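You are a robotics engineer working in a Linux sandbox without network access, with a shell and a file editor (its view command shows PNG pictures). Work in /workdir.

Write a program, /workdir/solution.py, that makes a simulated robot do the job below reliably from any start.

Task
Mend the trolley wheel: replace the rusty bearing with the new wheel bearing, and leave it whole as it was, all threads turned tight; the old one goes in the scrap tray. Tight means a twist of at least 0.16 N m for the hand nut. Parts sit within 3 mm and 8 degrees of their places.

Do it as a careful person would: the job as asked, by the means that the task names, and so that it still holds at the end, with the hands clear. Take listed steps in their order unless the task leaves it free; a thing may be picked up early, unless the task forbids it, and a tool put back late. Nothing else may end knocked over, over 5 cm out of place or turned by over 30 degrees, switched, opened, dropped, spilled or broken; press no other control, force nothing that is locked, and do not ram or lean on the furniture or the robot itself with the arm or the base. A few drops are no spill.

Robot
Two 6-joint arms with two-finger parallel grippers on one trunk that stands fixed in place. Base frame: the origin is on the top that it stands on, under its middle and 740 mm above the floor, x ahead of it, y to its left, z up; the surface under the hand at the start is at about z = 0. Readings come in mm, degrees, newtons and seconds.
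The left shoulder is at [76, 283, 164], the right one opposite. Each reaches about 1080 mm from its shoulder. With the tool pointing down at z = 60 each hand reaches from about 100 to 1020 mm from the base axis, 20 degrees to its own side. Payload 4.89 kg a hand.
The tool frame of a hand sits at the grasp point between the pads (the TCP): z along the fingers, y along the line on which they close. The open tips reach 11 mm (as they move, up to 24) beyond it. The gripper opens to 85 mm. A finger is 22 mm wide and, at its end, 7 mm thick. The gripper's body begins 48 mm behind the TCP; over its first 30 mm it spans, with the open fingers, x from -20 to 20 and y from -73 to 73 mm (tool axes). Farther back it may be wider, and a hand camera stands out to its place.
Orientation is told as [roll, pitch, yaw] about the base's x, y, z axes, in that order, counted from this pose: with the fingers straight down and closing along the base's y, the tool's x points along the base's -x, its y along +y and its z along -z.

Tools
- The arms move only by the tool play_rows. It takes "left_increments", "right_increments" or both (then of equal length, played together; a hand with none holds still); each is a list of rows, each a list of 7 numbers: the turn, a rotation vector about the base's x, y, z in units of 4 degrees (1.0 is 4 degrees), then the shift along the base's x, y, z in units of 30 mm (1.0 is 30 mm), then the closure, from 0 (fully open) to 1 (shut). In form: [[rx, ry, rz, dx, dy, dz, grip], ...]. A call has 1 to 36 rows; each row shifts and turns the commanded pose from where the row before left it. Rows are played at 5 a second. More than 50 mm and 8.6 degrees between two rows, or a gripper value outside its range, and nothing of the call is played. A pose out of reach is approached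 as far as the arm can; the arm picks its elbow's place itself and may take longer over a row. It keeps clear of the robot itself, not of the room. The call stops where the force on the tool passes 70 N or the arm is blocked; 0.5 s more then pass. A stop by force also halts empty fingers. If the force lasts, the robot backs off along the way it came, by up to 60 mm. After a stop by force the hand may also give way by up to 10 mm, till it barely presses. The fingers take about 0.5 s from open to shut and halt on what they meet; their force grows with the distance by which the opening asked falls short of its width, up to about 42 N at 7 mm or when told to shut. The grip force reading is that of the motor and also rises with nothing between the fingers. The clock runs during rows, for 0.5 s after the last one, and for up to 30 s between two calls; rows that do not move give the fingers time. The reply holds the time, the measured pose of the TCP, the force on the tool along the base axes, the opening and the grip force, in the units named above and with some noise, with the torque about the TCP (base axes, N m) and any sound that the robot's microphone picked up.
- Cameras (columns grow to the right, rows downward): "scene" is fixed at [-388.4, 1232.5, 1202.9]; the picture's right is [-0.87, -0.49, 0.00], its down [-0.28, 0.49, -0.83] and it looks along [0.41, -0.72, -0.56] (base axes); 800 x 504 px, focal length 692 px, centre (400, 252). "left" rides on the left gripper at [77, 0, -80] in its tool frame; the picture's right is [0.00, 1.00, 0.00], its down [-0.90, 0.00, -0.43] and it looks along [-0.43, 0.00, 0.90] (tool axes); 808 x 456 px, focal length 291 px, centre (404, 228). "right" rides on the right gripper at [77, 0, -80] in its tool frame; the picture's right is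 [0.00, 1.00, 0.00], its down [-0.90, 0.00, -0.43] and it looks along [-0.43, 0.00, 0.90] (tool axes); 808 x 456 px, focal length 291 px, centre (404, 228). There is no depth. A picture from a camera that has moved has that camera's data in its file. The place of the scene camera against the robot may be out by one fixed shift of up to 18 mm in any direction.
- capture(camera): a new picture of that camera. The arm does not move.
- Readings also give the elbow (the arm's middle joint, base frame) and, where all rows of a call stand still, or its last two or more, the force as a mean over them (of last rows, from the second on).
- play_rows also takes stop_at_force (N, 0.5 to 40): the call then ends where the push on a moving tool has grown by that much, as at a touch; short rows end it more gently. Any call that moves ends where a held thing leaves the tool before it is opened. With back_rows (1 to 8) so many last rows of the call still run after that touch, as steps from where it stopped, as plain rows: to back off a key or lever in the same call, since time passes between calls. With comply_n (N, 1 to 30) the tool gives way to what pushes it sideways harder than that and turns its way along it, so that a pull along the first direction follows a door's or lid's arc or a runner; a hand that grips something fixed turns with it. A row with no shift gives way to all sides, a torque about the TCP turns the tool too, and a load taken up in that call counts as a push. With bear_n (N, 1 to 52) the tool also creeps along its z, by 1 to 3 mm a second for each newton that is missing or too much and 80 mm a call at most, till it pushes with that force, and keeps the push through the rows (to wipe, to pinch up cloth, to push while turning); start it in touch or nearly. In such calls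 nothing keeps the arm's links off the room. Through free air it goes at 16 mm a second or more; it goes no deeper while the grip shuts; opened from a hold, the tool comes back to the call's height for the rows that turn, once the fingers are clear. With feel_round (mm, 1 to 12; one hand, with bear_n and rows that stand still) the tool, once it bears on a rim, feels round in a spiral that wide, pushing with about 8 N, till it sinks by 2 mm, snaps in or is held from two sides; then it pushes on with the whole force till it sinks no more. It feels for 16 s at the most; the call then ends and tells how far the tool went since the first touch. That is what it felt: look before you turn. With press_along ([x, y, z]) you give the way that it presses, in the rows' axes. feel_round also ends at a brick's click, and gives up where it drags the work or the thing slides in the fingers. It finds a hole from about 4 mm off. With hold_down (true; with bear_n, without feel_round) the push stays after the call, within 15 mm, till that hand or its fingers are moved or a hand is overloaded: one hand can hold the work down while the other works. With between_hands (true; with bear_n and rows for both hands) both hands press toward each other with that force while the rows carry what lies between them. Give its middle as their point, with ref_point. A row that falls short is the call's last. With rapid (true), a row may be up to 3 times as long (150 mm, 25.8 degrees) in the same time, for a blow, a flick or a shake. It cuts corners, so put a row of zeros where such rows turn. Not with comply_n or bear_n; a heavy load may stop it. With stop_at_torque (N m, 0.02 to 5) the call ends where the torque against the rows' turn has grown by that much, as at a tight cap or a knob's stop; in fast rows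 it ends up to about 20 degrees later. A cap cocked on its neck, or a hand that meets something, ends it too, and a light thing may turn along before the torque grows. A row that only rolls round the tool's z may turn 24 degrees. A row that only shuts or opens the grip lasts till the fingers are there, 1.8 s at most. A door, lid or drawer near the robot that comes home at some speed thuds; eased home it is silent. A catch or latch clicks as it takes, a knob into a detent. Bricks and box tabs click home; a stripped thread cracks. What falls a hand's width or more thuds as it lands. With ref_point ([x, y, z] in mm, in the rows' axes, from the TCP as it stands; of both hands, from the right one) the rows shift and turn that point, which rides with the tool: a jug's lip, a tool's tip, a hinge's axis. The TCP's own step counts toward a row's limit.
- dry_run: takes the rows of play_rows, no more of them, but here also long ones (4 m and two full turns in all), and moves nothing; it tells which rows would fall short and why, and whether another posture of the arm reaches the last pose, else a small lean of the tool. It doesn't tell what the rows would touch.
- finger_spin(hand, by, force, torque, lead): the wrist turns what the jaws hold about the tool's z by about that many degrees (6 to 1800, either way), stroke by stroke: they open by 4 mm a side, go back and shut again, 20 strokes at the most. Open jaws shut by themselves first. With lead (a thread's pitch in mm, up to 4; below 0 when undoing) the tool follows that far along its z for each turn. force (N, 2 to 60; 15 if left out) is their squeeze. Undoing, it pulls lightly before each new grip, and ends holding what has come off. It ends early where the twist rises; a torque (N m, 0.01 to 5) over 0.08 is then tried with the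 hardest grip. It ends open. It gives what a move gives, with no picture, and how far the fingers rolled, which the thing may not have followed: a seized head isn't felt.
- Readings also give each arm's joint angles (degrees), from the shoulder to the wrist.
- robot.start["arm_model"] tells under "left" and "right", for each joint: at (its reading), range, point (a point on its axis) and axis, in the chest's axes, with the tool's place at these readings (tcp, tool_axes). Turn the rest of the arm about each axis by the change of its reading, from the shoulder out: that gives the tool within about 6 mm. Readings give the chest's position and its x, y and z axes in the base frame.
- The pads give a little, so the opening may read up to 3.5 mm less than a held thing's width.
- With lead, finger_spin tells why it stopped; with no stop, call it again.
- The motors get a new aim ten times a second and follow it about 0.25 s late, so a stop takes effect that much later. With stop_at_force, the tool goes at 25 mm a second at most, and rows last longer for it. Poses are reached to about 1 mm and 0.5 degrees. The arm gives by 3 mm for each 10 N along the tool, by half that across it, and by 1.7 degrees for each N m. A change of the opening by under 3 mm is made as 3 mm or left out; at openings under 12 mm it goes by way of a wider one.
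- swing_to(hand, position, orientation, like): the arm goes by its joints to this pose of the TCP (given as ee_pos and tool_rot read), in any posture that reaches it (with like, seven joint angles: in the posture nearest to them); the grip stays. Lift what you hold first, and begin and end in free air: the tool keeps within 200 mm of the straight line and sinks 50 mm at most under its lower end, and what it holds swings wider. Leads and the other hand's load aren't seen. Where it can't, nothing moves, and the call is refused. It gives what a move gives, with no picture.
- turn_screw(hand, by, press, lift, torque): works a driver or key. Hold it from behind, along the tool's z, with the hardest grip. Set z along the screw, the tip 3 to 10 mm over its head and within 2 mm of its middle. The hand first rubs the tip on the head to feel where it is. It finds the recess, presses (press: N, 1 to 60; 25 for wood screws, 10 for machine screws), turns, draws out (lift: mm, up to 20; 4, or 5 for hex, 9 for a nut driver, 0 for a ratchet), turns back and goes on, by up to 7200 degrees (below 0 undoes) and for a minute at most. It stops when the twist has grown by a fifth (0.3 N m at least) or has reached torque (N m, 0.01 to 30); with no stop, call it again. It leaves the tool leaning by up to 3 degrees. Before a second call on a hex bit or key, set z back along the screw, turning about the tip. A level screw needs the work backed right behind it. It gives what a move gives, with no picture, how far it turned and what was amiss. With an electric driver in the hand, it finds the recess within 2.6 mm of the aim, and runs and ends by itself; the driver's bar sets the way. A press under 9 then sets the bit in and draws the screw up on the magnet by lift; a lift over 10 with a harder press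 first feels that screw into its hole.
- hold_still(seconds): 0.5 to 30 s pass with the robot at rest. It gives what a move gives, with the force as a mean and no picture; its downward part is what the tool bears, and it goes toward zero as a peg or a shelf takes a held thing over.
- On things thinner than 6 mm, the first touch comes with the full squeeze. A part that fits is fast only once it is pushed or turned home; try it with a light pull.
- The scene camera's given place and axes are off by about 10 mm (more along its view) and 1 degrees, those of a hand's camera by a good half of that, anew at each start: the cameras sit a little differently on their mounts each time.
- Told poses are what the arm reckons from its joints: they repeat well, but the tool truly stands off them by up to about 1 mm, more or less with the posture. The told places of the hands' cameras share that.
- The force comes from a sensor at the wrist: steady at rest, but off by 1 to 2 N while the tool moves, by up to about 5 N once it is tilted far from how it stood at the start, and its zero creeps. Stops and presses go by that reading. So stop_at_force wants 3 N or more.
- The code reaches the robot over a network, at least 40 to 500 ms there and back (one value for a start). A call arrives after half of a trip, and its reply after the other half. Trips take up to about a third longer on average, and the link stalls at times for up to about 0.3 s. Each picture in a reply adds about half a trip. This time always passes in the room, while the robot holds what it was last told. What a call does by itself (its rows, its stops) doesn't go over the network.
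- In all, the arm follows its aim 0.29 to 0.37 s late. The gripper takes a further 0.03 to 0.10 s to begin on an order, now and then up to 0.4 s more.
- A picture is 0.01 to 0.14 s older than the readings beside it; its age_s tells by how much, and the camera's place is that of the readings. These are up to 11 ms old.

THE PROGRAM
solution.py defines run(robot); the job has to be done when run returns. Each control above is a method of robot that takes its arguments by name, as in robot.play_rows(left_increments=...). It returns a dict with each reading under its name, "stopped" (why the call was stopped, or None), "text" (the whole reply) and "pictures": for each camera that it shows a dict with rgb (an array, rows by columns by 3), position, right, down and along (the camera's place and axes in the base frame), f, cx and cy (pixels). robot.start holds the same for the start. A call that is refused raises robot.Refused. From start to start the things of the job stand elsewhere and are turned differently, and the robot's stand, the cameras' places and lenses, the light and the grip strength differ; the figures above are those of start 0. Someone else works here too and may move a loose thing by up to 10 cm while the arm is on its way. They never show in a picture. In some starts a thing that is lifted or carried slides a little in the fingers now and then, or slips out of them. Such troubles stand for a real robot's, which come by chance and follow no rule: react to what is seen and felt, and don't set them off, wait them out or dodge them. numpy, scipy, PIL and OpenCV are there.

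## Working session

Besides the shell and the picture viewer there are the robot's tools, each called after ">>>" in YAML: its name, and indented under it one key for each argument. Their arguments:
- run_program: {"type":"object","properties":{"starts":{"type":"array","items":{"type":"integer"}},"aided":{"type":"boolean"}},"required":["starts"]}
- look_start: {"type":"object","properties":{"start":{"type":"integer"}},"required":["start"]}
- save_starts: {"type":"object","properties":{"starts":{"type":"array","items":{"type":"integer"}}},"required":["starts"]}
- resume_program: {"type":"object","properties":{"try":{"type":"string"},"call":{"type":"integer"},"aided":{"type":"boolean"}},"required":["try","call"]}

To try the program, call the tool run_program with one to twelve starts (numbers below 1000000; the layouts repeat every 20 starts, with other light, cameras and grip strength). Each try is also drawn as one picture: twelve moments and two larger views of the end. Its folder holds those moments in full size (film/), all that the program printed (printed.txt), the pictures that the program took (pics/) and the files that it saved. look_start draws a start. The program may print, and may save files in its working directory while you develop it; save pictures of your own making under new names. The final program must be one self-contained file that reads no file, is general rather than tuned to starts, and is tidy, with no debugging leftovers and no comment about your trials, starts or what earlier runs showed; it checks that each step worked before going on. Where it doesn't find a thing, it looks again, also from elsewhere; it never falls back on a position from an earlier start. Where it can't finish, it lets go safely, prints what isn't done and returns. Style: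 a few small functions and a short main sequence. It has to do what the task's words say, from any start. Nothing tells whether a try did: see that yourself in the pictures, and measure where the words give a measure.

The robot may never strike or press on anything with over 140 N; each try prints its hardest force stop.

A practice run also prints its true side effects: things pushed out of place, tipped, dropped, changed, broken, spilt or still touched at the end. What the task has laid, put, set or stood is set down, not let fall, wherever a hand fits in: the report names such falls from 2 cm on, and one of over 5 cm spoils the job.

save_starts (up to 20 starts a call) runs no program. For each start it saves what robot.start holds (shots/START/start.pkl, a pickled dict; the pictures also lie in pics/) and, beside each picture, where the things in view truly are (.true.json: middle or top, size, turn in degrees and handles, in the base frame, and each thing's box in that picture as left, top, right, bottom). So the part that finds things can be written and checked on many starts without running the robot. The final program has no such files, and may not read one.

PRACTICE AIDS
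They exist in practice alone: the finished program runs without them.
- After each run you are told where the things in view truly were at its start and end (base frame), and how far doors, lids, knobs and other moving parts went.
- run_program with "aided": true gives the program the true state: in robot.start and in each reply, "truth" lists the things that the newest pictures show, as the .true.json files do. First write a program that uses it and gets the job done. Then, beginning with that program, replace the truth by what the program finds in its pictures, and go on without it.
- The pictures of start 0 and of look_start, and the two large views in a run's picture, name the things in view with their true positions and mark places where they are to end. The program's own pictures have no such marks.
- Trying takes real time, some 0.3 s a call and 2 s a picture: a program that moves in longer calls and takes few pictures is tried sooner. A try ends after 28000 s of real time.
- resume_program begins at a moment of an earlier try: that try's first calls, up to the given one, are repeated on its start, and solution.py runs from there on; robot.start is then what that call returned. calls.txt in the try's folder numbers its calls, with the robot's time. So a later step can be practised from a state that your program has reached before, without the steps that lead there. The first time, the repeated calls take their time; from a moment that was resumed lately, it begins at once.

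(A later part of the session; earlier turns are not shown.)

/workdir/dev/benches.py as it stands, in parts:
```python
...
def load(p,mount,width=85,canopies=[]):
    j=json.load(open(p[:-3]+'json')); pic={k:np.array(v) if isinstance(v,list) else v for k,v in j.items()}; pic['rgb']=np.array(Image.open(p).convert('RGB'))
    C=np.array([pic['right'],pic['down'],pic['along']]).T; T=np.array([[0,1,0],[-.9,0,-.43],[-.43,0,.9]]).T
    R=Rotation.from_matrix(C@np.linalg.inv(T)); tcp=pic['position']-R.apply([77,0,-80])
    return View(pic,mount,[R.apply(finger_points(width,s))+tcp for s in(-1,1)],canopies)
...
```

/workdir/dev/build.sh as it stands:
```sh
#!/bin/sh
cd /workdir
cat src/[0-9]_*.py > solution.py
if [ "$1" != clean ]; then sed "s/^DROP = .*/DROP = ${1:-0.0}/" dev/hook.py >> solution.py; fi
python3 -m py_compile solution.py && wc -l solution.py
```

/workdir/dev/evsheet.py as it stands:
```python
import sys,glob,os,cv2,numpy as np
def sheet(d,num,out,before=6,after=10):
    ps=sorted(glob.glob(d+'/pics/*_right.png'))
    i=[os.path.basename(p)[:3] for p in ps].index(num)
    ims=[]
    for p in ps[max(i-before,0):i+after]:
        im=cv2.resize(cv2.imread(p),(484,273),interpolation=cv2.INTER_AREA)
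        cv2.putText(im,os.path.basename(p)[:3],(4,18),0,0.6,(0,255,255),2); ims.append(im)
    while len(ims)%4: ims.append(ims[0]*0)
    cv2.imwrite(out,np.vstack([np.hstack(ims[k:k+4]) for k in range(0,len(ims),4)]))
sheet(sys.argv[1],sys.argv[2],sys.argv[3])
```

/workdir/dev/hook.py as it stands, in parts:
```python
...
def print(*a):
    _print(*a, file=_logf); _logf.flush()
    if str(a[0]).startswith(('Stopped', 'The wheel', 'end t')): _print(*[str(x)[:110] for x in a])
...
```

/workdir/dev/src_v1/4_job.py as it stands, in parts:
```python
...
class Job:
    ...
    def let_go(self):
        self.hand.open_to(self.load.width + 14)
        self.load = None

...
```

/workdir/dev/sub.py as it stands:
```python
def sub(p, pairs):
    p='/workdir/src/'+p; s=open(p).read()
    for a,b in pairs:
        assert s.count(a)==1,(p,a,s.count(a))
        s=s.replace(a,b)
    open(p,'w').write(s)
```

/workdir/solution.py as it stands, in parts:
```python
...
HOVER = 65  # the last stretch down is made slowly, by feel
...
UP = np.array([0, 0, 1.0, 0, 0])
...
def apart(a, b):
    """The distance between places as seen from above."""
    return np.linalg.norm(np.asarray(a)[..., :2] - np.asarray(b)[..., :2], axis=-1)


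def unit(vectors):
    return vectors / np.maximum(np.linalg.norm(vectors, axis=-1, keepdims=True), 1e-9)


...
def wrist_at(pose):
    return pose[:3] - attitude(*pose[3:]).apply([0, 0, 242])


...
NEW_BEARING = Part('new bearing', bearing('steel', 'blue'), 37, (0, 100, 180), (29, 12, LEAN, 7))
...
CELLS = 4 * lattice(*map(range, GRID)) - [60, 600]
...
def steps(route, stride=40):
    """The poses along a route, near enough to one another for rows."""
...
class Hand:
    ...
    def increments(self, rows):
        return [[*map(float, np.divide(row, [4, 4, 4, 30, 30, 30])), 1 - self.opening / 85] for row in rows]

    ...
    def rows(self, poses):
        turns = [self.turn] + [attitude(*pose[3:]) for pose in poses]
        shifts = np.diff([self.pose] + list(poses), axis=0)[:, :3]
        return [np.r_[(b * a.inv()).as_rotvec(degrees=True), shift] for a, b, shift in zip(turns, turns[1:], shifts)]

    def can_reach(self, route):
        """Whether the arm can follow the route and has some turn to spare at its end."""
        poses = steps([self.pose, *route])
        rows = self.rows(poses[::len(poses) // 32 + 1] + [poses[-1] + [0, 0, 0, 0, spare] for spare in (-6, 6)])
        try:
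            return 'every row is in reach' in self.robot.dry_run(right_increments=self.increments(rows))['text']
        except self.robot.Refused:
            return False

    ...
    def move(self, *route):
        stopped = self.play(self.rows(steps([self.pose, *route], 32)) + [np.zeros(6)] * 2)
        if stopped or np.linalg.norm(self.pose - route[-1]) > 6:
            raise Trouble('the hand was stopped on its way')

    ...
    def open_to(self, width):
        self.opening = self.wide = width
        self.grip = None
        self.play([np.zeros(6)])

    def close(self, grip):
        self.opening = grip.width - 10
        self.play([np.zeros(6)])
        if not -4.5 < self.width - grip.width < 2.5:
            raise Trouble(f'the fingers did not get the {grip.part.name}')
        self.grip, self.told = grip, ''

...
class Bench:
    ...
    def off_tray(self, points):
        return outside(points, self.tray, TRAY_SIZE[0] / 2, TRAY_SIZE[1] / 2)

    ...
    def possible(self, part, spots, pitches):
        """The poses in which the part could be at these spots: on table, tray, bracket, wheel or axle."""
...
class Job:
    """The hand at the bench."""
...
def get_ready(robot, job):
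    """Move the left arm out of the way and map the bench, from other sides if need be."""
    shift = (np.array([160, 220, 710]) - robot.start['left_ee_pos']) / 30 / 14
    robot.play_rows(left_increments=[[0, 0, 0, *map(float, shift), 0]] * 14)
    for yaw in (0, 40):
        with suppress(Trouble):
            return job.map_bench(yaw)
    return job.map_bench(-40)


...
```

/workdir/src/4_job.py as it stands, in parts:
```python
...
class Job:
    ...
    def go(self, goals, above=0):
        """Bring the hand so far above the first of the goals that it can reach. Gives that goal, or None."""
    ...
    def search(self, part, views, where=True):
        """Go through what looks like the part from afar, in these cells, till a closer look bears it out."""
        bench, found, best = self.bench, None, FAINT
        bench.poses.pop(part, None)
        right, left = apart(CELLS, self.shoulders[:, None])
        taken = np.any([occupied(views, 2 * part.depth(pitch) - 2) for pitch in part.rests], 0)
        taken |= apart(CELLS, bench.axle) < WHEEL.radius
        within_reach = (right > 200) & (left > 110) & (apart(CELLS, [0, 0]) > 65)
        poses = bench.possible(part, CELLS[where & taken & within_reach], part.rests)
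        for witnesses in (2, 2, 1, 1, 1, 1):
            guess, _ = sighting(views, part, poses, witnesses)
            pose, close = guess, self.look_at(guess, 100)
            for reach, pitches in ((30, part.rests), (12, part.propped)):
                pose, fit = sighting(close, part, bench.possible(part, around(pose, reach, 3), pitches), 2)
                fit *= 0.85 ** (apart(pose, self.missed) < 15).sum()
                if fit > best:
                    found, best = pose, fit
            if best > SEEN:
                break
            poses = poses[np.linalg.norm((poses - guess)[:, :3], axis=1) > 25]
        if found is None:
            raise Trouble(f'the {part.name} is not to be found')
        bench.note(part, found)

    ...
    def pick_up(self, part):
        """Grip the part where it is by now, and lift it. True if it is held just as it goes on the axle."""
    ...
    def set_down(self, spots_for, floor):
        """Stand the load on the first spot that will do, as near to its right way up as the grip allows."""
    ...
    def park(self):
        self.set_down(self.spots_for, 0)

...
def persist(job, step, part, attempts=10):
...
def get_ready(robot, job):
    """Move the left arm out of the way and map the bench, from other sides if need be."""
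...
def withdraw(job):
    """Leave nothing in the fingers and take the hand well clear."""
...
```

View /workdir/runs/045_start416/film.png

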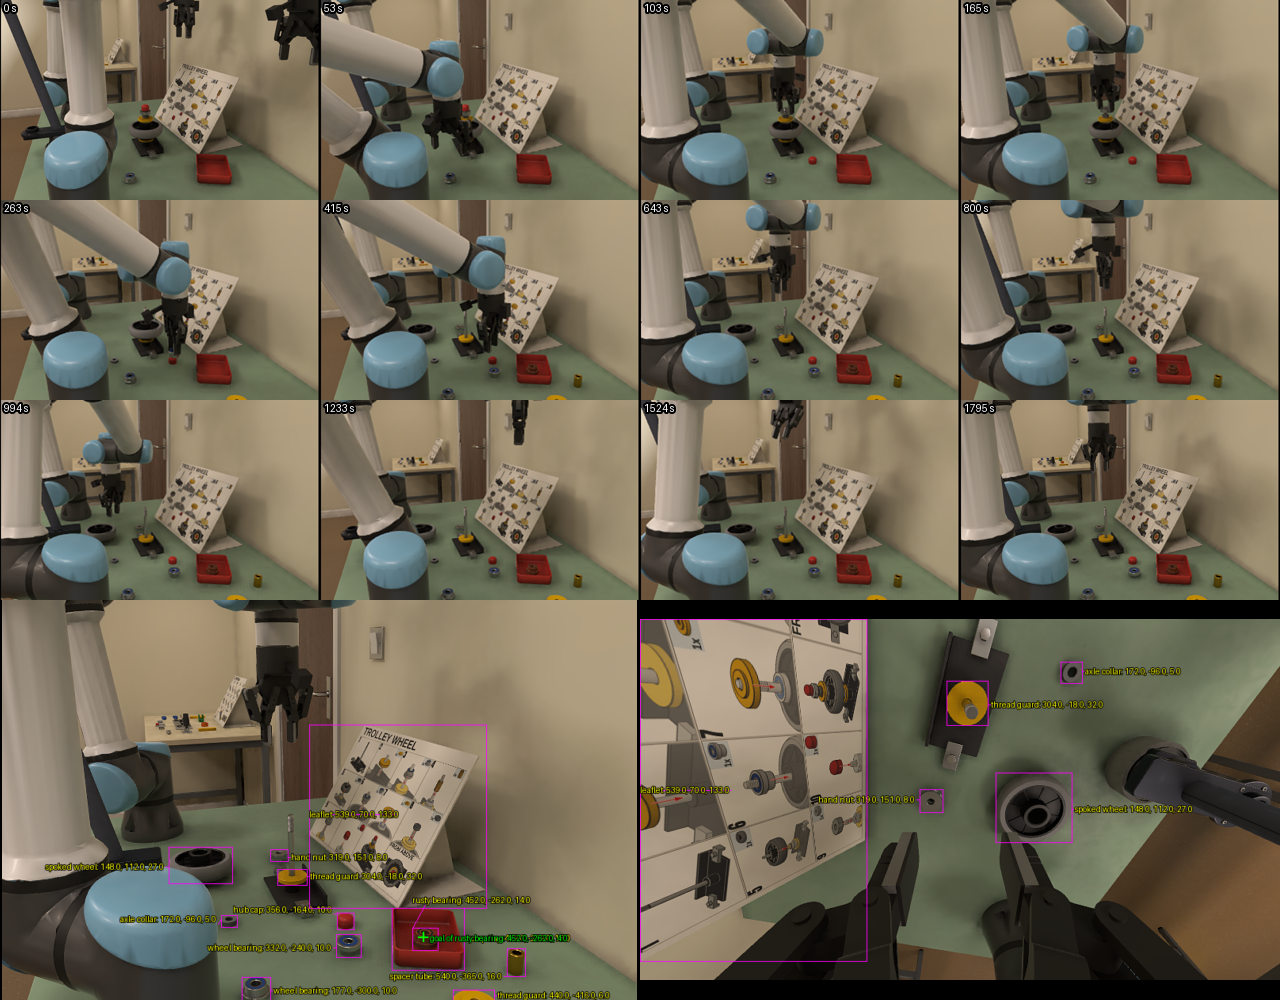

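```bash
cd /workdir && python3 - <<'E'
import pickle,glob,numpy as np
f=sorted(glob.glob('shots/*/start.pkl'))
print(len(f))
for p in f[:4]:
    s=pickle.load(open(p,'rb'))
    print(p,[np.round(s['arm_model'][k]['point'][0],1) for k in ('right','left')])
s=pickle.load(open(f[0],'rb'))
m=s['arm_model']['right']
for k in m: print(k,np.round(np.array(m[k],float),2).tolist())
E
python3 dev/evsheet.py runs/045_start416 340 data/ev/x.png; cat dev/wall.py; cat dev/drop.py | head -80; cat dev/sub.py
```

```text
20
shots/0/start.pkl [array([  60., -420.,    0.]), array([ 60., 420.,   0.])]
shots/1/start.pkl [array([  60., -420.,    0.]), array([ 60., 420.,   0.])]
shots/10/start.pkl [array([  60., -420.,    0.]), array([ 60., 420.,   0.])]
shots/11/start.pkl [array([  60., -420.,    0.]), array([ 60., 420.,   0.])]
at [11.98, 2.63, 0.0, 80.93, 83.61, 90.01, 11.95]
range [[-170.0, 170.0], [-95.0, 112.0], [0.0, 0.0], [2.0, 164.0], [-66.0, 273.0], [-170.0, 170.0], [-175.0, 175.0]]
point [[60.0, -420.0, 0.0], [31.3, -285.0, 0.0], [31.3, -285.0, 0.0], [77.6, -409.1, 424.6], [458.6, -328.2, 468.6], [432.2, -204.0, 468.6], [530.2, -183.2, 368.7]]
axis [[0.0, 0.0, 1.0], [-0.21, 0.98, 0.0], [0.0, 0.0, 0.0], [-0.21, 0.98, 0.0], [0.21, -0.98, 0.0], [-0.98, -0.21, -0.0], [0.0, 0.0, -1.0]]
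slides [0.0, 0.0, 0.0, 0.0, 0.0, 0.0, 0.0]
tcp [530.3, -183.2, 226.7]
tool_axes [[-1.0, -0.0, -0.0], [-0.0, 1.0, 0.0], [0.0, 0.0, -1.0]]

def _wall_run(robot):
    job = Job(robot); get_ready(robot, job); b = job.bench
    dice = np.random.default_rng(int(b.tray[0] * 10))
    order = STACK[:1:-1] + [SPACER]
    try:
        for part in order:
            persist(job, take_off, part)
        chosen = [SPACER, [CAP, NUT][dice.integers(2)], [COLLAR, GUARD, TOP_BEARING][dice.integers(3)]]
        for part, y in zip(chosen, (-280, -370, -450)):
            print('== WALL', part.name)
            ways = job.ways_to_grip
            job.ways_to_grip = lambda p: (w for w in ways(p) if w[0].pitch in (-33, -40))
            try:
                job.pick_up(part)
                job.hand.grip.righting = lambda: [job.hand.grip.pitch]
                g = job.hand.grip
                job.set_down(lambda _: [np.array([b.far_edge - part.radius - d, y]) for d in (3, 6, 10, 16, 24)], 0)
                del g.righting
            except Trouble as e:
                print('wall trouble', e)
            finally: del job.ways_to_grip
            print('== PLACED', part.name, b.poses.get(part), b.far_edge)
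            job.recover(part, 1)
        for part in order[::-1]:
            persist(job, refit, part)
        print('The wheel is whole.')
    except Trouble as e: print('Stopped', e)
    withdraw(job)
_run = _wall_run

# ---- drop experiment
NAMES = {'hub cap': 'hub cap', 'hand nut': 'hand nut', 'axle collar': 'axle collar', 'thread guard': 'thread guard', 'upper bearing': 'wheel bearing', 'wheel': 'spoked wheel', 'spacer': 'spacer tube', 'rusty bearing': 'rusty bearing', 'new bearing': 'wheel bearing'}
EXTRA_LOOKS = False
def _true(job, part, near):
    c = [o for o in _S['truth'] if o['name'] == NAMES[part.name] and not (part is GUARD and o['centre'][2] in (31, 32, 33) and o['tilt'] == 180)]
    if part is TOP_BEARING: c = [o for o in c if np.linalg.norm(o['centre'][:2] - job.bench.lying[NEW_BEARING]) > 8]
    return min(c, key=lambda o: np.linalg.norm(o['centre'][:2] - near)) if c else None
def _shoot(job, part, mode, rng):
    hand = job.hand; at = hand.pose[:2].copy(); job.load = None
    _S['tag'] = 'far:%s:%s' % (part.name, mode)
    hand.open_to(part.width + 14)
    o = None
    for yaw in (0, 90):
        if job.go([np.r_[at + d, 290, 0, yaw] for d in ([0, 0], [0, 60], [80, 0], [100, 60])]) is not None:
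            hand.look(); o = _true(job, part, at) or o
    if o is None: print('LOST', part.name, mode); return None
    c = np.array(o['centre']); print('DROP', part.name, mode, 'from', at - job.bench.axle, 'rest', c - [*job.bench.axle, 0], 'tilt', o['tilt'])
    _S['tag'] = 'near:%s:%s' % (part.name, mode)
    if np.linalg.norm(c[:2] - job.bench.axle) > 4:
      for yaw in (-45, 45, 135):
        goals = [np.r_[c[:2] + rng.normal(0, 6, 2), c[2] + h, p, yaw + dy] for h in (85, 120, 160) for p, dy in ((0, 0), (0, 25), (0, -25), (25, 0))]
        if job.go([g for g in goals if job.headroom(g, hand.width, 12) > 8][:6]) is not None: hand.look()
    return o
def _experiment(robot):
    job = Job(robot); hand = job.hand
    rng = np.random.default_rng(int(abs(robot.start['pictures']['right']['rgb'].sum())) % 100000)
    park_left_arm(robot); job.get_bearings(); bench = job.bench
    _pk.dump({k: getattr(bench, k) for k in ('axle', 'bracket', 'leaflet', 'tray', 'far_edge')}, open('bench.pkl', 'wb'))
    for part in [CAP, NUT, COLLAR, GUARD, TOP_BEARING, WHEEL, SPACER, OLD_BEARING]:
        for mode in ('axle', 'near' if rng.random() < 0.5 and part is not WHEEL else 'tilt'):
            job.take_off(part)
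            hand.move(hand.pose + 5 * UP)
            if mode != 'tilt':
                way = rng.uniform(np.pi / 2, 3 * np.pi / 2); step = np.array([0, 0, 0, np.cos(way), np.sin(way), 0])
                before, speed = (1, rng.uniform(0, 1.5)) if mode == 'axle' else (rng.integers(0, 3), 25)
                rows = [[*map(float, step * speed / 30), 1 - (hand.opening if i < before else part.width + 4) / 85] for i in range(before + 5)]
                hand.opening = part.width + 4
                hand.note(robot.play_rows(right_increments=rows))
            else:
                for spot in bench.free_spots(part):
                    if min(np.linalg.norm(spot - job.shoulders, axis=1)) < 330 or np.linalg.norm(spot) < 150: continue
                    pitch = 0 if part is WHEEL else rng.uniform(55, 72)
                    goals = [np.r_[spot, rng.uniform(45, 80) + (90 if part is WHEEL else 0), pitch, y] for y in (0, -40, 40, -80, 80, 120)]
                    if job.go([g for g in goals if job.headroom(g, part.width + 14, 12, part) > 3][:3]) is not None: break
                hand.open_to(part.width + 5)
            o = _shoot(job, part, mode, rng)
            if o and np.linalg.norm(o['centre'][:2] - bench.axle) < 4 and o['tilt'] % 180 < 10 and o['centre'][2] < part.seat + part.height / 2 + 3:
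                bench.stack.append(part); continue
            if o and np.linalg.norm(o['centre'][:2] - bench.axle) < 4 and part in (NUT, CAP):
                bench.stack.append(part)
                if part is CAP: continue
                # nut sits on the thread: lift it off as it stands
                bench.stack.remove(part); hand.open_to(54); pose = job.over_axle(part, 40); job.take(part, pose + (o['centre'][2] - 135.5) * UP); hand.feel_to(hand.pose + 35 * UP, 10)
                spot = next(s for s in bench.free_spots(part) if min(np.linalg.norm(s - job.shoulders, axis=1)) > 330 and np.linalg.norm(s) > 150)
                job.go([np.r_[spot, 70, 65, y] for y in (0, -40, 40, 80) if job.headroom(np.r_[spot, 70, 65, y], 54, 12, part) > 3]); hand.open_to(46); o = _shoot(job, part, 'tilt', rng)
            if o: bench.lying[part] = np.array(o['centre'][:2])
            break
def run(robot):
    try: _experiment(_Rob(robot))
    except Trouble as e: print('Not done:', e)
def sub(p, pairs):
    p='/workdir/src/'+p; s=open(p).read()
    for a,b in pairs:
        assert s.count(a)==1,(p,a,s.count(a))
        s=s.replace(a,b)
    open(p,'w').write(s)
```

View /workdir/data/ev/x.png

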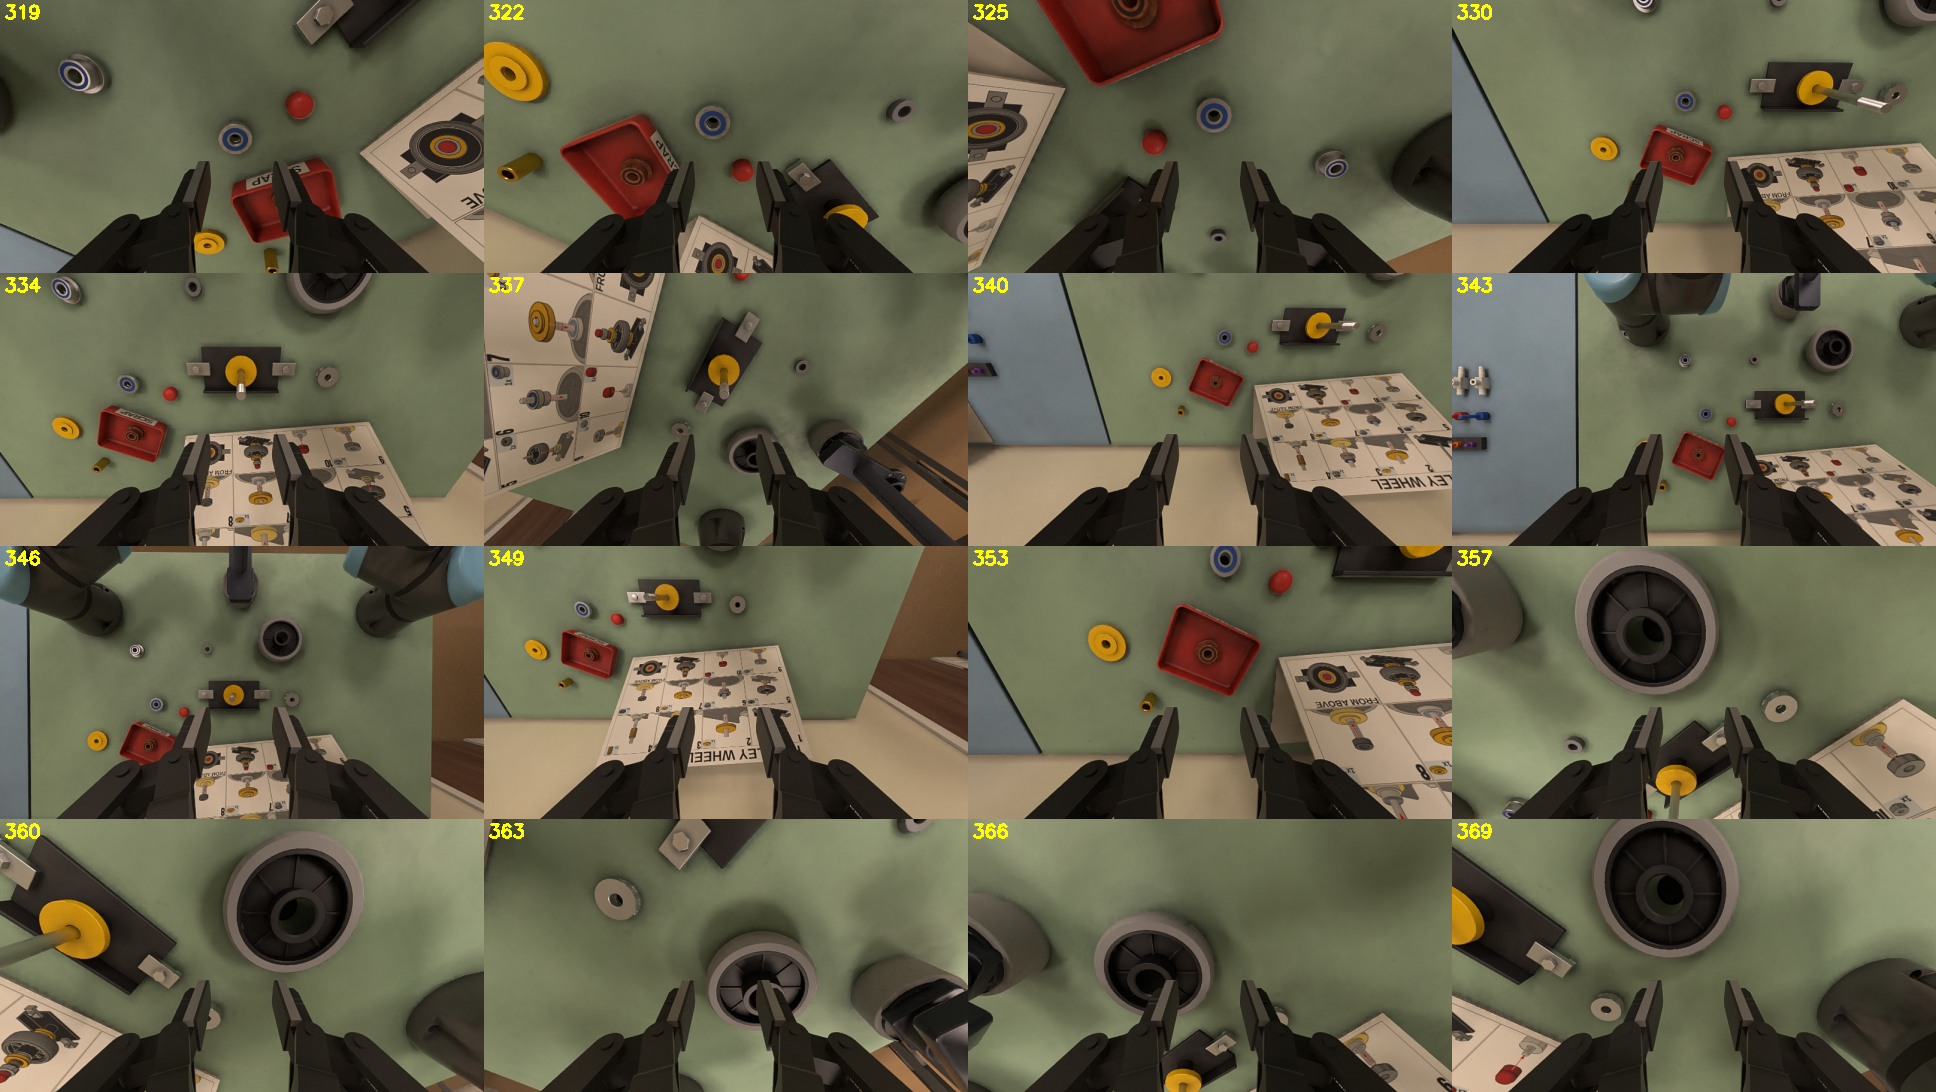

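```bash
cd /workdir && cat > dev/reach.py <<'E'

def run(robot):
    job = Job(robot); hand = job.hand
    shift = (np.array([160, 220, 710]) - robot.start['left_ee_pos']) / 30 / 14
    robot.play_rows(left_increments=[[0, 0, 0, *map(float, shift), 0]] * 14)
    hand.move(np.array([400, -250, 330, 0, 0.0]))
    hand.open_to(45)
    f = open('reach.txt', 'w'); S = job.shoulders[0]
    for az in (0, 45, 90):
        for r in (110, 135, 160, 185, 210, 240):
            line = []
            for pitch in (0, 20, -20, -33, 40, -40, 57):
                s = ''
                for dy in (-45, 0, 45):
                    yaw = az + dy + 180 * (pitch < 0)
                    pan = az - 28
                    yaw = (yaw - pan + 180) % 360 - 180 + pan
                    u = np.array([np.cos(np.radians(az)), np.sin(np.radians(az))])
                    goal = np.r_[S + r * u, 25, pitch, yaw]
                    route = [np.r_[S + 400 * u, 150, 0, yaw], np.r_[S + 330 * u, 120, pitch, yaw], goal + 65 * UP, goal]
                    poses = steps([hand.pose, *route]); poses = poses[::len(poses) // 32 + 1] + [goal]
                    try: t = robot.dry_run(right_increments=hand.increments(hand.rows(poses)))['text']
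                    except robot.Refused as e: t = 'refused ' + str(e)
                    ok = 'every row is in reach' in t
                    s += '#' if ok else '.'
                    print(az, r, pitch, round(yaw), 'wrist r', round(apart(wrist_at(goal), S)), len(poses), ok, '' if ok else t[:400].replace('\n', ' '), file=f)
                line.append('%d:%s' % (pitch, s))
            print(az, r, *line)
    f.close()
E
cat src/[0-9]_*.py dev/reach.py > solution.py
```

```text
(no output)
```

>>> run_program:
  starts: [16]
  aided: true

```text
start 16: the program ran to its end; ended at 86 s after 381 calls; force stops 0; side effects: none; picture: runs/046_start16/film.png
truly, at the start (base frame, mm): wheel bearing middle [199.0, -224.0, 10.0], turned 131.0 degrees; wheel bearing middle [304.0, -18.0, 98.0], turned -90.0 degrees; thread guard middle [304.0, -18.0, 32.0], turned -90.0 degrees; thread guard middle [304.0, -18.0, 113.0], turned -90.0 degrees; spoked wheel middle [304.0, -18.0, 72.0], turned -90.0 degrees; axle collar middle [304.0, -18.0, 123.0], turned -90.0 degrees; hand nut middle [304.0, -18.0, 135.0], turned -90.0 degrees; hub cap middle [304.0, -18.0, 156.0], turned -90.0 degrees; rusty bearing middle [304.0, -18.0, 47.0], turned -90.0 degrees; scrap tray top [452.0, -261.0, 4.0], turned -114.0 degrees; leaflet middle [539.0, 71.0, 133.0], turned -85.0 degrees
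truly, at the end (base frame, mm): wheel bearing middle [199.0, -224.0, 10.0], turned 131.0 degrees; wheel bearing middle [304.0, -18.0, 98.0], turned -90.0 degrees; thread guard middle [304.0, -18.0, 32.0], turned -90.0 degrees; thread guard middle [304.0, -18.0, 113.0], turned -90.0 degrees; spoked wheel middle [304.0, -18.0, 72.0], turned -90.0 degrees; axle collar middle [304.0, -18.0, 123.0], turned -90.0 degrees; hand nut middle [304.0, -18.0, 135.0], turned -90.0 degrees; hub cap middle [304.0, -18.0, 156.0], turned -90.0 degrees; rusty bearing middle [304.0, -18.0, 47.0], turned -90.0 degrees; scrap tray top [452.0, -261.0, 4.0], turned -114.0 degrees; scrap tray middle [452.0, -261.0, 15.0], turned -114.0 degrees; leaflet middle [539.0, 71.0, 133.0], turned -85.0 degrees
0 110 0:... 20:... -20:... -33:... 40:... -40:... 57:...
0 135 0:... 20:... -20:... -33:.#. 40:.#. -40:.#. 57:.#.
0 160 0:... 20:.#. -20:.#. -33:.## 40:### -40:.## 57:###
0 185 0:... 20:.## -20:.## -33:.## 40:### -40:.## 57:###
0 210 0:... 20:### -20:### -33:.## 40:### -40:.## 57:###
0 240 0:... 20:### -20:### -33:### 40:### -40:### 57:###
45 110 0:... 20:... -20:... -33:... 40:... -40:... 57:...
45 135 0:... 20:... -20:... -33:.#. 40:.#. -40:.#. 57:.#.
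45 160 0:... 20:.#. -20:.#. -33:.## 40:### -40:.## 57:###
45 185 0:... 20:.## -20:.## -33:.## 40:### -40:.## 57:###
45 210 0:... 20:### -20:### -33:.## 40:### -40:.## 57:###
45 240 0:... 20:### -20:### -33:### 40:### -40:### 57:###
90 110 0:... 20:... -20:... -33:... 40:... -40:... 57:...
90 135 0:... 20:... -20:... -33:.#. 40:.#. -40:.#. 57:#..
90 160 0:... 20:.#. -20:.#. -33:.#. 40:##. -40:.#. 57:#..
90 185 0:... 20:.## -20:.#. -33:.#. 40:##. -40:.#. 57:#..
90 210 0:... 20:### -20:##. -33:.#. 40:##. -40:.#. 57:#..
90 240 0:... 20:### -20:##. -33:##. 40:##. -40:##. 57:#..
```

```bash
cd /workdir && cp dev/clean_v4.py solution.py; grep -E "^45 (110|135|160|240) " runs/046_start16/reach.txt | cut -c1-330 | awk 'NR%2==0' | head -44; echo; awk '$8=="True"{print $7}' runs/046_start16/reach.txt | sort -n | head -3;  awk '{print $3,$7,$9}' runs/046_start16/reach.txt | sort -u -k1,1n -k2,2n -k3,3 | awk '{a[$1]=a[$1]" "$2 substr($3,1,1)} END{for(k in a)print k,a[k]}'
```

```text
45 110 0 45 wrist r 110 17 False right hand would fall short: row 12, 13, 14, 15, 16 (row 12: the arm would meet the robot's body; short by 8.0 mm and 0.0 degrees; no clear posture reaches the last pose from here)
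45 110 20 0 wrist r 178 18 False right hand would fall short: row 14, 15, 16, 17 (row 14: the arm would meet the robot's body; short by 35.0 mm and 0.0 degrees; no clear posture reaches the last pose from here)
45 110 20 90 wrist r 178 24 False right hand would fall short: row 21, 22, 23 (row 21: the arm would meet the robot's body; short by 37.0 mm and 0.0 degrees; no clear posture reaches the last pose from here)
45 110 -20 -135 wrist r 193 31 False right hand would fall short: row 28 (row 28: the arm would meet the robot's body; short by 37.0 mm and 0.0 degrees; no clear posture reaches the last pose from here; it does with the tool turned by [-10.0, -10.0, 5.0] degrees about the base axes)
45 110 -33 180 wrist r 224 20 False right hand would fall short: row 17, 18, 19, 20 (row 17: joint 6 at its end (1 is at the shoulder); short by 38.0 mm and 1.0 degrees; no clear posture reaches the last pose from here)
45 110 -33 -90 wrist r 224 27 False right hand would fall short: row 24, 25, 26 (row 24: the arm would meet the robot's body; short by 22.0 mm and 0.0 degrees; no clear posture reaches the last pose from here)
45 110 40 45 wrist r 266 21 False right hand would fall short: row 18, 19, 20 (row 18: the arm would meet the robot's body; short by 5.0 mm and 0.0 degrees; another posture of the arm reaches the last pose)
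45 110 -40 180 wrist r 246 20 False right hand would fall short: row 17, 18, 19, 20 (row 17: joint 6 at its end (1 is at the shoulder); short by 10.0 mm and 0.0 degrees; no clear posture reaches the last pose from here)
45 110 -40 -90 wrist r 246 28 False right hand would fall short: row 25, 26, 27 (row 25: the arm would meet the robot's body; short by 22.0 mm and 0.0 degrees; no clear posture reaches the last pose from here)
45 110 57 45 wrist r 313 23 False right hand would fall short: row 20, 21, 22 (row 20: the arm would meet the robot's body; short by 6.0 mm and 0.0 degrees; another posture of the arm reaches the last pose)
45 135 0 0 wrist r 135 16 False right hand would fall short: row 11, 12, 13, 14, 15 (row 11: the arm would meet the robot's body; short by 6.0 mm and 0.0 degrees; no clear posture reaches the last pose from here)
45 135 0 90 wrist r 135 22 False right hand would fall short: row 18, 19, 21 (row 18: the arm would meet the robot's body; short by 33.0 mm and 0.0 degrees; no clear posture reaches the last pose from here; it does with the tool turned by [-21.0, 21.0, 0.0] degrees about the base axes)
45 135 20 45 wrist r 218 17 False right hand would fall short: row 14, 15, 16 (row 14: the arm would meet the robot's body; short by 11.0 mm and 0.0 degrees; no clear posture reaches the last pose from here; it does with the tool turned by [-15.0, 1.0, 4.0] degrees about the base axes)
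45 135 -20 180 wrist r 202 18 False right hand would fall short: row 16, 17, 18 (row 16: joint 6 at its end (1 is at the shoulder); short by 40.0 mm and 0.0 degrees; no clear posture reaches the last pose from here; it does with the tool turned by [-14.0, 0.0, 5.0] degrees about the base axes)
45 135 -20 -90 wrist r 202 24 False right hand would fall short: row 21, 23 (row 21: the arm would meet the robot's body; short by 15.0 mm and 0.0 degrees; another posture of the arm reaches the last pose)
45 135 -33 -135 wrist r 267 32 True 
45 135 40 0 wrist r 269 20 False right hand would fall short: row 17, 18, 19 (row 17: the arm would meet the robot's body; short by 4.0 mm and 0.0 degrees; no clear posture reaches the last pose from here; it does with the tool turned by [-11.0, 0.0, 10.0] degrees about the base axes)
45 135 40 90 wrist r 269 26 False right hand would fall short: row 24, 25 (row 24: the arm would meet the robot's body; short by 32.0 mm and 0.0 degrees; another posture of the arm reaches the last pose)
45 135 -40 -135 wrist r 291 17 True 
45 135 57 0 wrist r 313 22 False right hand would fall short: row 20, 21 (row 20: the arm would meet the robot's body; short by 28.0 mm and 0.0 degrees; another posture of the arm reaches the last pose)
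45 135 57 90 wrist r 313 28 False right hand would fall short: row 26, 27 (row 26: the arm would meet the robot's body; short by 31.0 mm and 0.0 degrees; another posture of the arm reaches the last pose)
45 160 0 45 wrist r 160 16 False right hand would fall short: row 13, 14, 15 (row 13: the arm would meet the robot's body; short by 33.0 mm and 0.0 degrees; no clear posture reaches the last pose from here; it does with the tool turned by [-30.0, 0.0, 0.0] degrees about the base axes)
45 160 20 0 wrist r 226 17 False right hand would fall short: row 14, 15, 16 (row 14: the arm would meet the robot's body; short by 26.0 mm and 0.0 degrees; no clear posture reaches the last pose from here; it does with the tool turned by [-10.0, 11.0, 4.0] degrees about the base axes)
45 160 20 90 wrist r 226 23 False right hand would fall short: row 22 (row 22: the arm would meet the robot's body; short by 27.0 mm and 0.0 degrees; no clear posture reaches the last pose from here; it does with the tool turned by [0.0, -14.0, 5.0] degrees about the base axes)
45 160 -20 -135 wrist r 243 30 True 
45 160 -33 180 wrist r 270 19 False right hand would fall short: row 17, 18, 19 (row 17: joint 6 at its end (1 is at the shoulder); short by 30.0 mm and 0.0 degrees; another posture of the arm reaches the last pose)
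45 160 -33 -90 wrist r 270 26 True 
45 160 40 45 wrist r 316 20 True 
45 160 -40 180 wrist r 292 20 False right hand would fall short: row 18, 19, 20 (row 18: joint 6 at its end (1 is at the shoulder); short by 70.0 mm and 0.0 degrees; another posture of the arm reaches the last pose)
45 160 -40 -90 wrist r 292 27 True 
45 160 57 45 wrist r 363 22 True 
45 240 0 0 wrist r 240 14 False right hand would fall short: row 13 (row 13: the arm would meet the robot's body; short by 12.0 mm and 0.0 degrees; no clear posture reaches the last pose from here; it does with the tool turned by [-15.0, 0.0, 0.0] degrees about the base axes)
45 240 0 90 wrist r 240 20 False right hand would fall short: row 19 (row 19: the arm would meet the robot's body; short by 14.0 mm and 0.0 degrees; no clear posture reaches the last pose from here; it does with the tool turned by [0.0, -15.0, 0.0] degrees about the base axes)
45 240 20 45 wrist r 323 15 True 
45 240 -20 180 wrist r 304 17 True 
45 240 -20 -90 wrist r 304 22 True 
45 240 -33 -135 wrist r 372 30 True 
45 240 40 0 wrist r 367 18 True 
45 240 40 90 wrist r 367 24 True 
45 240 -40 -135 wrist r 396 31 True 
45 240 57 0 wrist r 409 20 True 
45 240 57 90 wrist r 409 26 True 

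0  110F 135F 160F 185F 210F 240F
57  291F 313F 313T 336F 336T 338F 338T 358F 358T 363F 363T 382F 382T 388F 388T 409F 409T 413F 413T 443F 443T
20  178F 193F 202F 218F 226F 243T 250F 250T 268T 275T 293T 304T 323T
-20  178F 193F 202F 218F 226F 243T 250F 250T 268T 275F 275T 293T 304F 304T 323T
40  246F 266F 269F 291T 292F 292T 315F 315T 316T 338F 338T 341T 366T 367F 367T 396T
-40  246F 266F 269F 291T 292F 292T 315F 315T 316T 338F 338T 341T 366T 367F 367T 396T
-33  224F 242F 246F 267T 270F 270T 292T 293F 293T 317F 317T 342T 346F 346T 372T
```

```bash
cd /workdir && python3 - <<'E'
import sys; sys.path.insert(0,'dev')
from sub import sub
sub('4_job.py',[("""        right, left = apart(CELLS, self.shoulders[:, None])
        taken = np.any(""","""        taken = np.any("""),
("""        within_reach = (right > 200) & (left > 110) & (apart(CELLS, [0, 0]) > 65)
        poses = bench.possible(part, CELLS[where & taken & within_reach], part.rests)""",
"""        off_robot = (apart(CELLS, self.shoulders[:, None]).min(0) > 110) & (apart(CELLS, [0, 0]) > 65)
        poses = bench.possible(part, CELLS[where & taken & off_robot], part.rests)""")])
E
cat > dev/awk.py <<'E'

def _awk_run(robot):
    job = Job(robot); get_ready(robot, job); b = job.bench; S = job.shoulders[0]
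    dice = np.random.default_rng(int(b.tray[0] * 10)); good = 0
    polar = lambda c, r, a: np.asarray(c) + r * np.array([np.cos(np.radians(a)), np.sin(np.radians(a))])
    kinds = {'base': lambda: polar(S, dice.uniform(130, 200), dice.uniform(10, 115)),
             'mast': lambda: polar([0, 0], dice.uniform(70, 120), dice.uniform(-110, 60)),
             'edge': lambda: np.array([dice.uniform(-65, 0), dice.uniform(-260, -100)])}
    part = NEW_BEARING
    try:
        for kind in ('base', 'mast', 'edge', 'base', 'mast'):
            while not job.pick_up(part): job.park()
            g = job.hand.grip; g.righting = lambda: [g.pitch]
            spots = [s for s in (kinds[kind]() for _ in range(30)) if b.off_tray(s) > 25 and apart(s, b.axle) > 110]
            release, job.release = job.release, lambda place: (job.hand.let_go(), b.poses.update({part: place}), job.hand.move(job.hand.pose + HOVER * UP))
            try: job.set_down(lambda _: spots, 0)
            except Trouble as e: print('== NOT PLACED', kind, e); job.release = release; del g.righting; job.park(); continue
            job.release = release; del g.righting
            true = b.poses[part].copy()
            print('== PLACED', kind, true, 'r base %.0f mast %.0f' % (apart(true, S), apart(true, [0, 0])))
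            job.go([np.r_[b.axle, 260, 0, 0]])
            fake = true.copy(); fake[:2] += 85 * unit(np.array([190, -170]) - true[:2]); b.poses[part] = fake
            persist(job, take_off, part, 4); good += 1
            print('== GOT', kind, b.poses[part])
        print('The wheel test', good)
    except Trouble as e: print('Stopped', e, good)
    withdraw(job)
_run = _awk_run
E
dev/build.sh && cat dev/awk.py >> solution.py
```

```text
1182 solution.py
```

>>> run_program:
  starts: [16,3,6,10,14,19]
  aided: true

```text
start 16: the program ran to its end; ended at 209 s after 158 calls; force stops 0; side effects: none; picture: runs/047_start16/film.png
truly, at the start (base frame, mm): wheel bearing middle [199.0, -224.0, 10.0], turned 131.0 degrees; wheel bearing middle [304.0, -18.0, 98.0], turned -90.0 degrees; thread guard middle [304.0, -18.0, 32.0], turned -90.0 degrees; thread guard middle [304.0, -18.0, 113.0], turned -90.0 degrees; spoked wheel middle [304.0, -18.0, 72.0], turned -90.0 degrees; axle collar middle [304.0, -18.0, 123.0], turned -90.0 degrees; hand nut middle [304.0, -18.0, 135.0], turned -90.0 degrees; hub cap middle [304.0, -18.0, 156.0], turned -90.0 degrees; rusty bearing middle [304.0, -18.0, 47.0], turned -90.0 degrees; scrap tray top [452.0, -261.0, 4.0], turned -114.0 degrees; leaflet middle [539.0, 71.0, 133.0], turned -85.0 degrees
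truly, at the end (base frame, mm): wheel bearing middle [304.0, -18.0, 98.0], turned -90.0 degrees; thread guard middle [304.0, -18.0, 32.0], turned -90.0 degrees; thread guard middle [304.0, -18.0, 113.0], turned -90.0 degrees; spoked wheel middle [304.0, -18.0, 72.0], turned -90.0 degrees; axle collar middle [304.0, -18.0, 123.0], turned -90.0 degrees; hand nut middle [304.0, -18.0, 135.0], turned -90.0 degrees; hub cap middle [304.0, -18.0, 156.0], turned -90.0 degrees; rusty bearing middle [304.0, -18.0, 47.0], turned -90.0 degrees; scrap tray top [452.0, -261.0, 4.0], turned -114.0 degrees; scrap tray middle [452.0, -261.0, 15.0], turned -114.0 degrees; leaflet middle [539.0, 71.0, 133.0], turned -85.0 degrees
Stopped the new bearing is not in the fingers 1
end t 209.3 calls 158 test drops 0 cpu 16

start 3: the program ran to its end; ended at 93 s after 73 calls; force stops 0; side effects: none; picture: runs/047_start3/film.png
truly, at the start (base frame, mm): thread guard middle [254.0, 82.0, 113.0], turned -90.0 degrees; spoked wheel middle [254.0, 82.0, 72.0], turned -90.0 degrees; axle collar middle [254.0, 82.0, 123.0], turned -90.0 degrees; hand nut middle [254.0, 82.0, 135.0], turned -90.0 degrees; hub cap middle [254.0, 82.0, 156.0], turned -90.0 degrees; scrap tray top [279.0, -91.0, 4.0], turned -142.0 degrees; leaflet middle [520.0, 115.0, 133.0], turned -90.0 degrees; scrap tray middle [279.0, -91.0, 15.0], turned -142.0 degrees
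truly, at the end (base frame, mm): wheel bearing middle [5.0, -232.0, 10.0], turned -77.0 degrees; wheel bearing middle [254.0, 82.0, 98.0], turned -90.0 degrees; thread guard middle [254.0, 82.0, 32.0], turned -90.0 degrees; thread guard middle [254.0, 82.0, 113.0], turned -90.0 degrees; spoked wheel middle [254.0, 82.0, 72.0], turned -90.0 degrees; axle collar middle [254.0, 82.0, 123.0], turned -90.0 degrees; hand nut middle [254.0, 82.0, 135.0], turned -90.0 degrees; hub cap middle [254.0, 82.0, 156.0], turned -90.0 degrees; scrap tray top [279.0, -91.0, 4.0], turned -142.0 degrees; scrap tray middle [279.0, -91.0, 15.0], turned -142.0 degrees
Stopped the new bearing is not in the fingers 0
end t 93.2 calls 73 test drops 0 cpu 10

start 6: the program ran to its end; ended at 556 s after 553 calls; force stops 0; side effects: none; picture: runs/047_start6/film.png
truly, at the start (base frame, mm): thread guard middle [254.0, -18.0, 32.0], turned -90.0 degrees; thread guard middle [254.0, -18.0, 113.0], turned -90.0 degrees; spoked wheel middle [254.0, -18.0, 72.0], turned -90.0 degrees; axle collar middle [254.0, -18.0, 123.0], turned -90.0 degrees; hand nut middle [254.0, -18.0, 135.0], turned -90.0 degrees; hub cap middle [254.0, -18.0, 156.0], turned -90.0 degrees; scrap tray top [366.0, -302.0, 4.0], turned -84.0 degrees; leaflet middle [460.0, 37.0, 133.0], turned -96.0 degrees; scrap tray middle [366.0, -302.0, 15.0], turned -84.0 degrees
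truly, at the end (base frame, mm): wheel bearing middle [261.0, 156.0, 10.0], turned -154.0 degrees; thread guard middle [254.0, -18.0, 32.0], turned -90.0 degrees; thread guard middle [254.0, -18.0, 113.0], turned -90.0 degrees; spoked wheel middle [254.0, -18.0, 72.0], turned -90.0 degrees; axle collar middle [254.0, -18.0, 123.0], turned -90.0 degrees; hand nut middle [254.0, -18.0, 135.0], turned -90.0 degrees; hub cap middle [254.0, -18.0, 156.0], turned -90.0 degrees; scrap tray top [367.0, -303.0, 4.0], turned -83.0 degrees; leaflet middle [460.0, 37.0, 133.0], turned -96.0 degrees
Stopped the new bearing is not in the fingers 4
end t 556.3 calls 553 test drops 0 cpu 38

start 10: the program ran to its end; ended at 79 s after 49 calls; force stops 0; side effects: none; picture: runs/047_start10/film.png
truly, at the start (base frame, mm): wheel bearing middle [341.0, 115.0, 10.0], turned -78.0 degrees; thread guard middle [254.0, 82.0, 113.0], turned -90.0 degrees; spoked wheel middle [254.0, 82.0, 72.0], turned -90.0 degrees; axle collar middle [254.0, 82.0, 123.0], turned -90.0 degrees; hand nut middle [254.0, 82.0, 135.0], turned -90.0 degrees; hub cap middle [254.0, 82.0, 156.0], turned -90.0 degrees; leaflet middle [480.0, 48.0, 133.0], turned -91.0 degrees
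truly, at the end (base frame, mm): wheel bearing middle [341.0, 115.0, 10.0], turned -78.0 degrees; thread guard middle [254.0, 82.0, 113.0], turned -90.0 degrees; spoked wheel middle [254.0, 82.0, 72.0], turned -90.0 degrees; axle collar middle [254.0, 82.0, 123.0], turned -90.0 degrees; hand nut middle [254.0, 82.0, 135.0], turned -90.0 degrees; hub cap middle [254.0, 82.0, 156.0], turned -90.0 degrees; scrap tray top [198.0, -177.0, 4.0], turned -78.0 degrees; leaflet middle [480.0, 48.0, 133.0], turned -91.0 degrees; scrap tray middle [198.0, -177.0, 15.0], turned -78.0 degrees
Stopped the new bearing is out of reach 0
end t 79.2 calls 49 test drops 0 cpu 9

start 14: the program ran to its end; ended at 539 s after 368 calls; force stops 0; side effects: none; picture: runs/047_start14/film.png
truly, at the start (base frame, mm): thread guard middle [254.0, 82.0, 113.0], turned -90.0 degrees; spoked wheel middle [254.0, 82.0, 72.0], turned -90.0 degrees; axle collar middle [254.0, 82.0, 123.0], turned -90.0 degrees; hand nut middle [254.0, 82.0, 135.0], turned -90.0 degrees; hub cap middle [254.0, 82.0, 156.0], turned -90.0 degrees; scrap tray top [205.0, -115.0, 4.0], turned 93.0 degrees; leaflet middle [489.0, 151.0, 133.0], turned -87.0 degrees
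truly, at the end (base frame, mm): wheel bearing middle [254.0, 82.0, 98.0], turned -90.0 degrees; thread guard middle [254.0, 82.0, 32.0], turned -90.0 degrees; thread guard middle [254.0, 82.0, 113.0], turned -90.0 degrees; spoked wheel middle [254.0, 82.0, 72.0], turned -90.0 degrees; axle collar middle [254.0, 82.0, 123.0], turned -90.0 degrees; hand nut middle [254.0, 82.0, 135.0], turned -90.0 degrees; hub cap middle [254.0, 82.0, 156.0], turned -90.0 degrees; scrap tray top [205.0, -115.0, 4.0], turned 93.0 degrees; scrap tray middle [205.0, -115.0, 15.0], turned 93.0 degrees
Stopped the new bearing is not in the fingers 3
end t 539.3 calls 368 test drops 0 cpu 30

start 19: the program ran to its end; ended at 634 s after 607 calls; force stops 0; side effects: none; picture: runs/047_start19/film.png
truly, at the start (base frame, mm): wheel bearing middle [266.0, -93.0, 10.0], turned -15.0 degrees; wheel bearing middle [254.0, 82.0, 98.0], turned -90.0 degrees; thread guard middle [254.0, 82.0, 32.0], turned -90.0 degrees; thread guard middle [254.0, 82.0, 113.0], turned -90.0 degrees; spoked wheel middle [254.0, 82.0, 72.0], turned -90.0 degrees; axle collar middle [254.0, 82.0, 123.0], turned -90.0 degrees; hand nut middle [254.0, 82.0, 135.0], turned -90.0 degrees; hub cap middle [254.0, 82.0, 156.0], turned -90.0 degrees; scrap tray top [202.0, -227.0, 4.0], turned -76.0 degrees; leaflet middle [489.0, 31.0, 133.0], turned -89.0 degrees
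truly, at the end (base frame, mm): wheel bearing middle [188.0, -64.0, 10.0], turned 0.0 degrees; wheel bearing middle [254.0, 82.0, 98.0], turned -90.0 degrees; thread guard middle [254.0, 82.0, 32.0], turned -90.0 degrees; thread guard middle [254.0, 82.0, 113.0], turned -90.0 degrees; spoked wheel middle [254.0, 82.0, 72.0], turned -90.0 degrees; axle collar middle [254.0, 82.0, 123.0], turned -90.0 degrees; hand nut middle [254.0, 82.0, 135.0], turned -90.0 degrees; hub cap middle [254.0, 82.0, 156.0], turned -90.0 degrees; scrap tray top [202.0, -227.0, 4.0], turned -76.0 degrees; scrap tray middle [202.0, -227.0, 15.0], turned -76.0 degrees; leaflet middle [489.0, 31.0, 133.0], turned -89.0 degrees
The wheel test 5
end t 633.6 calls 607 test drops 0 cpu 41
```

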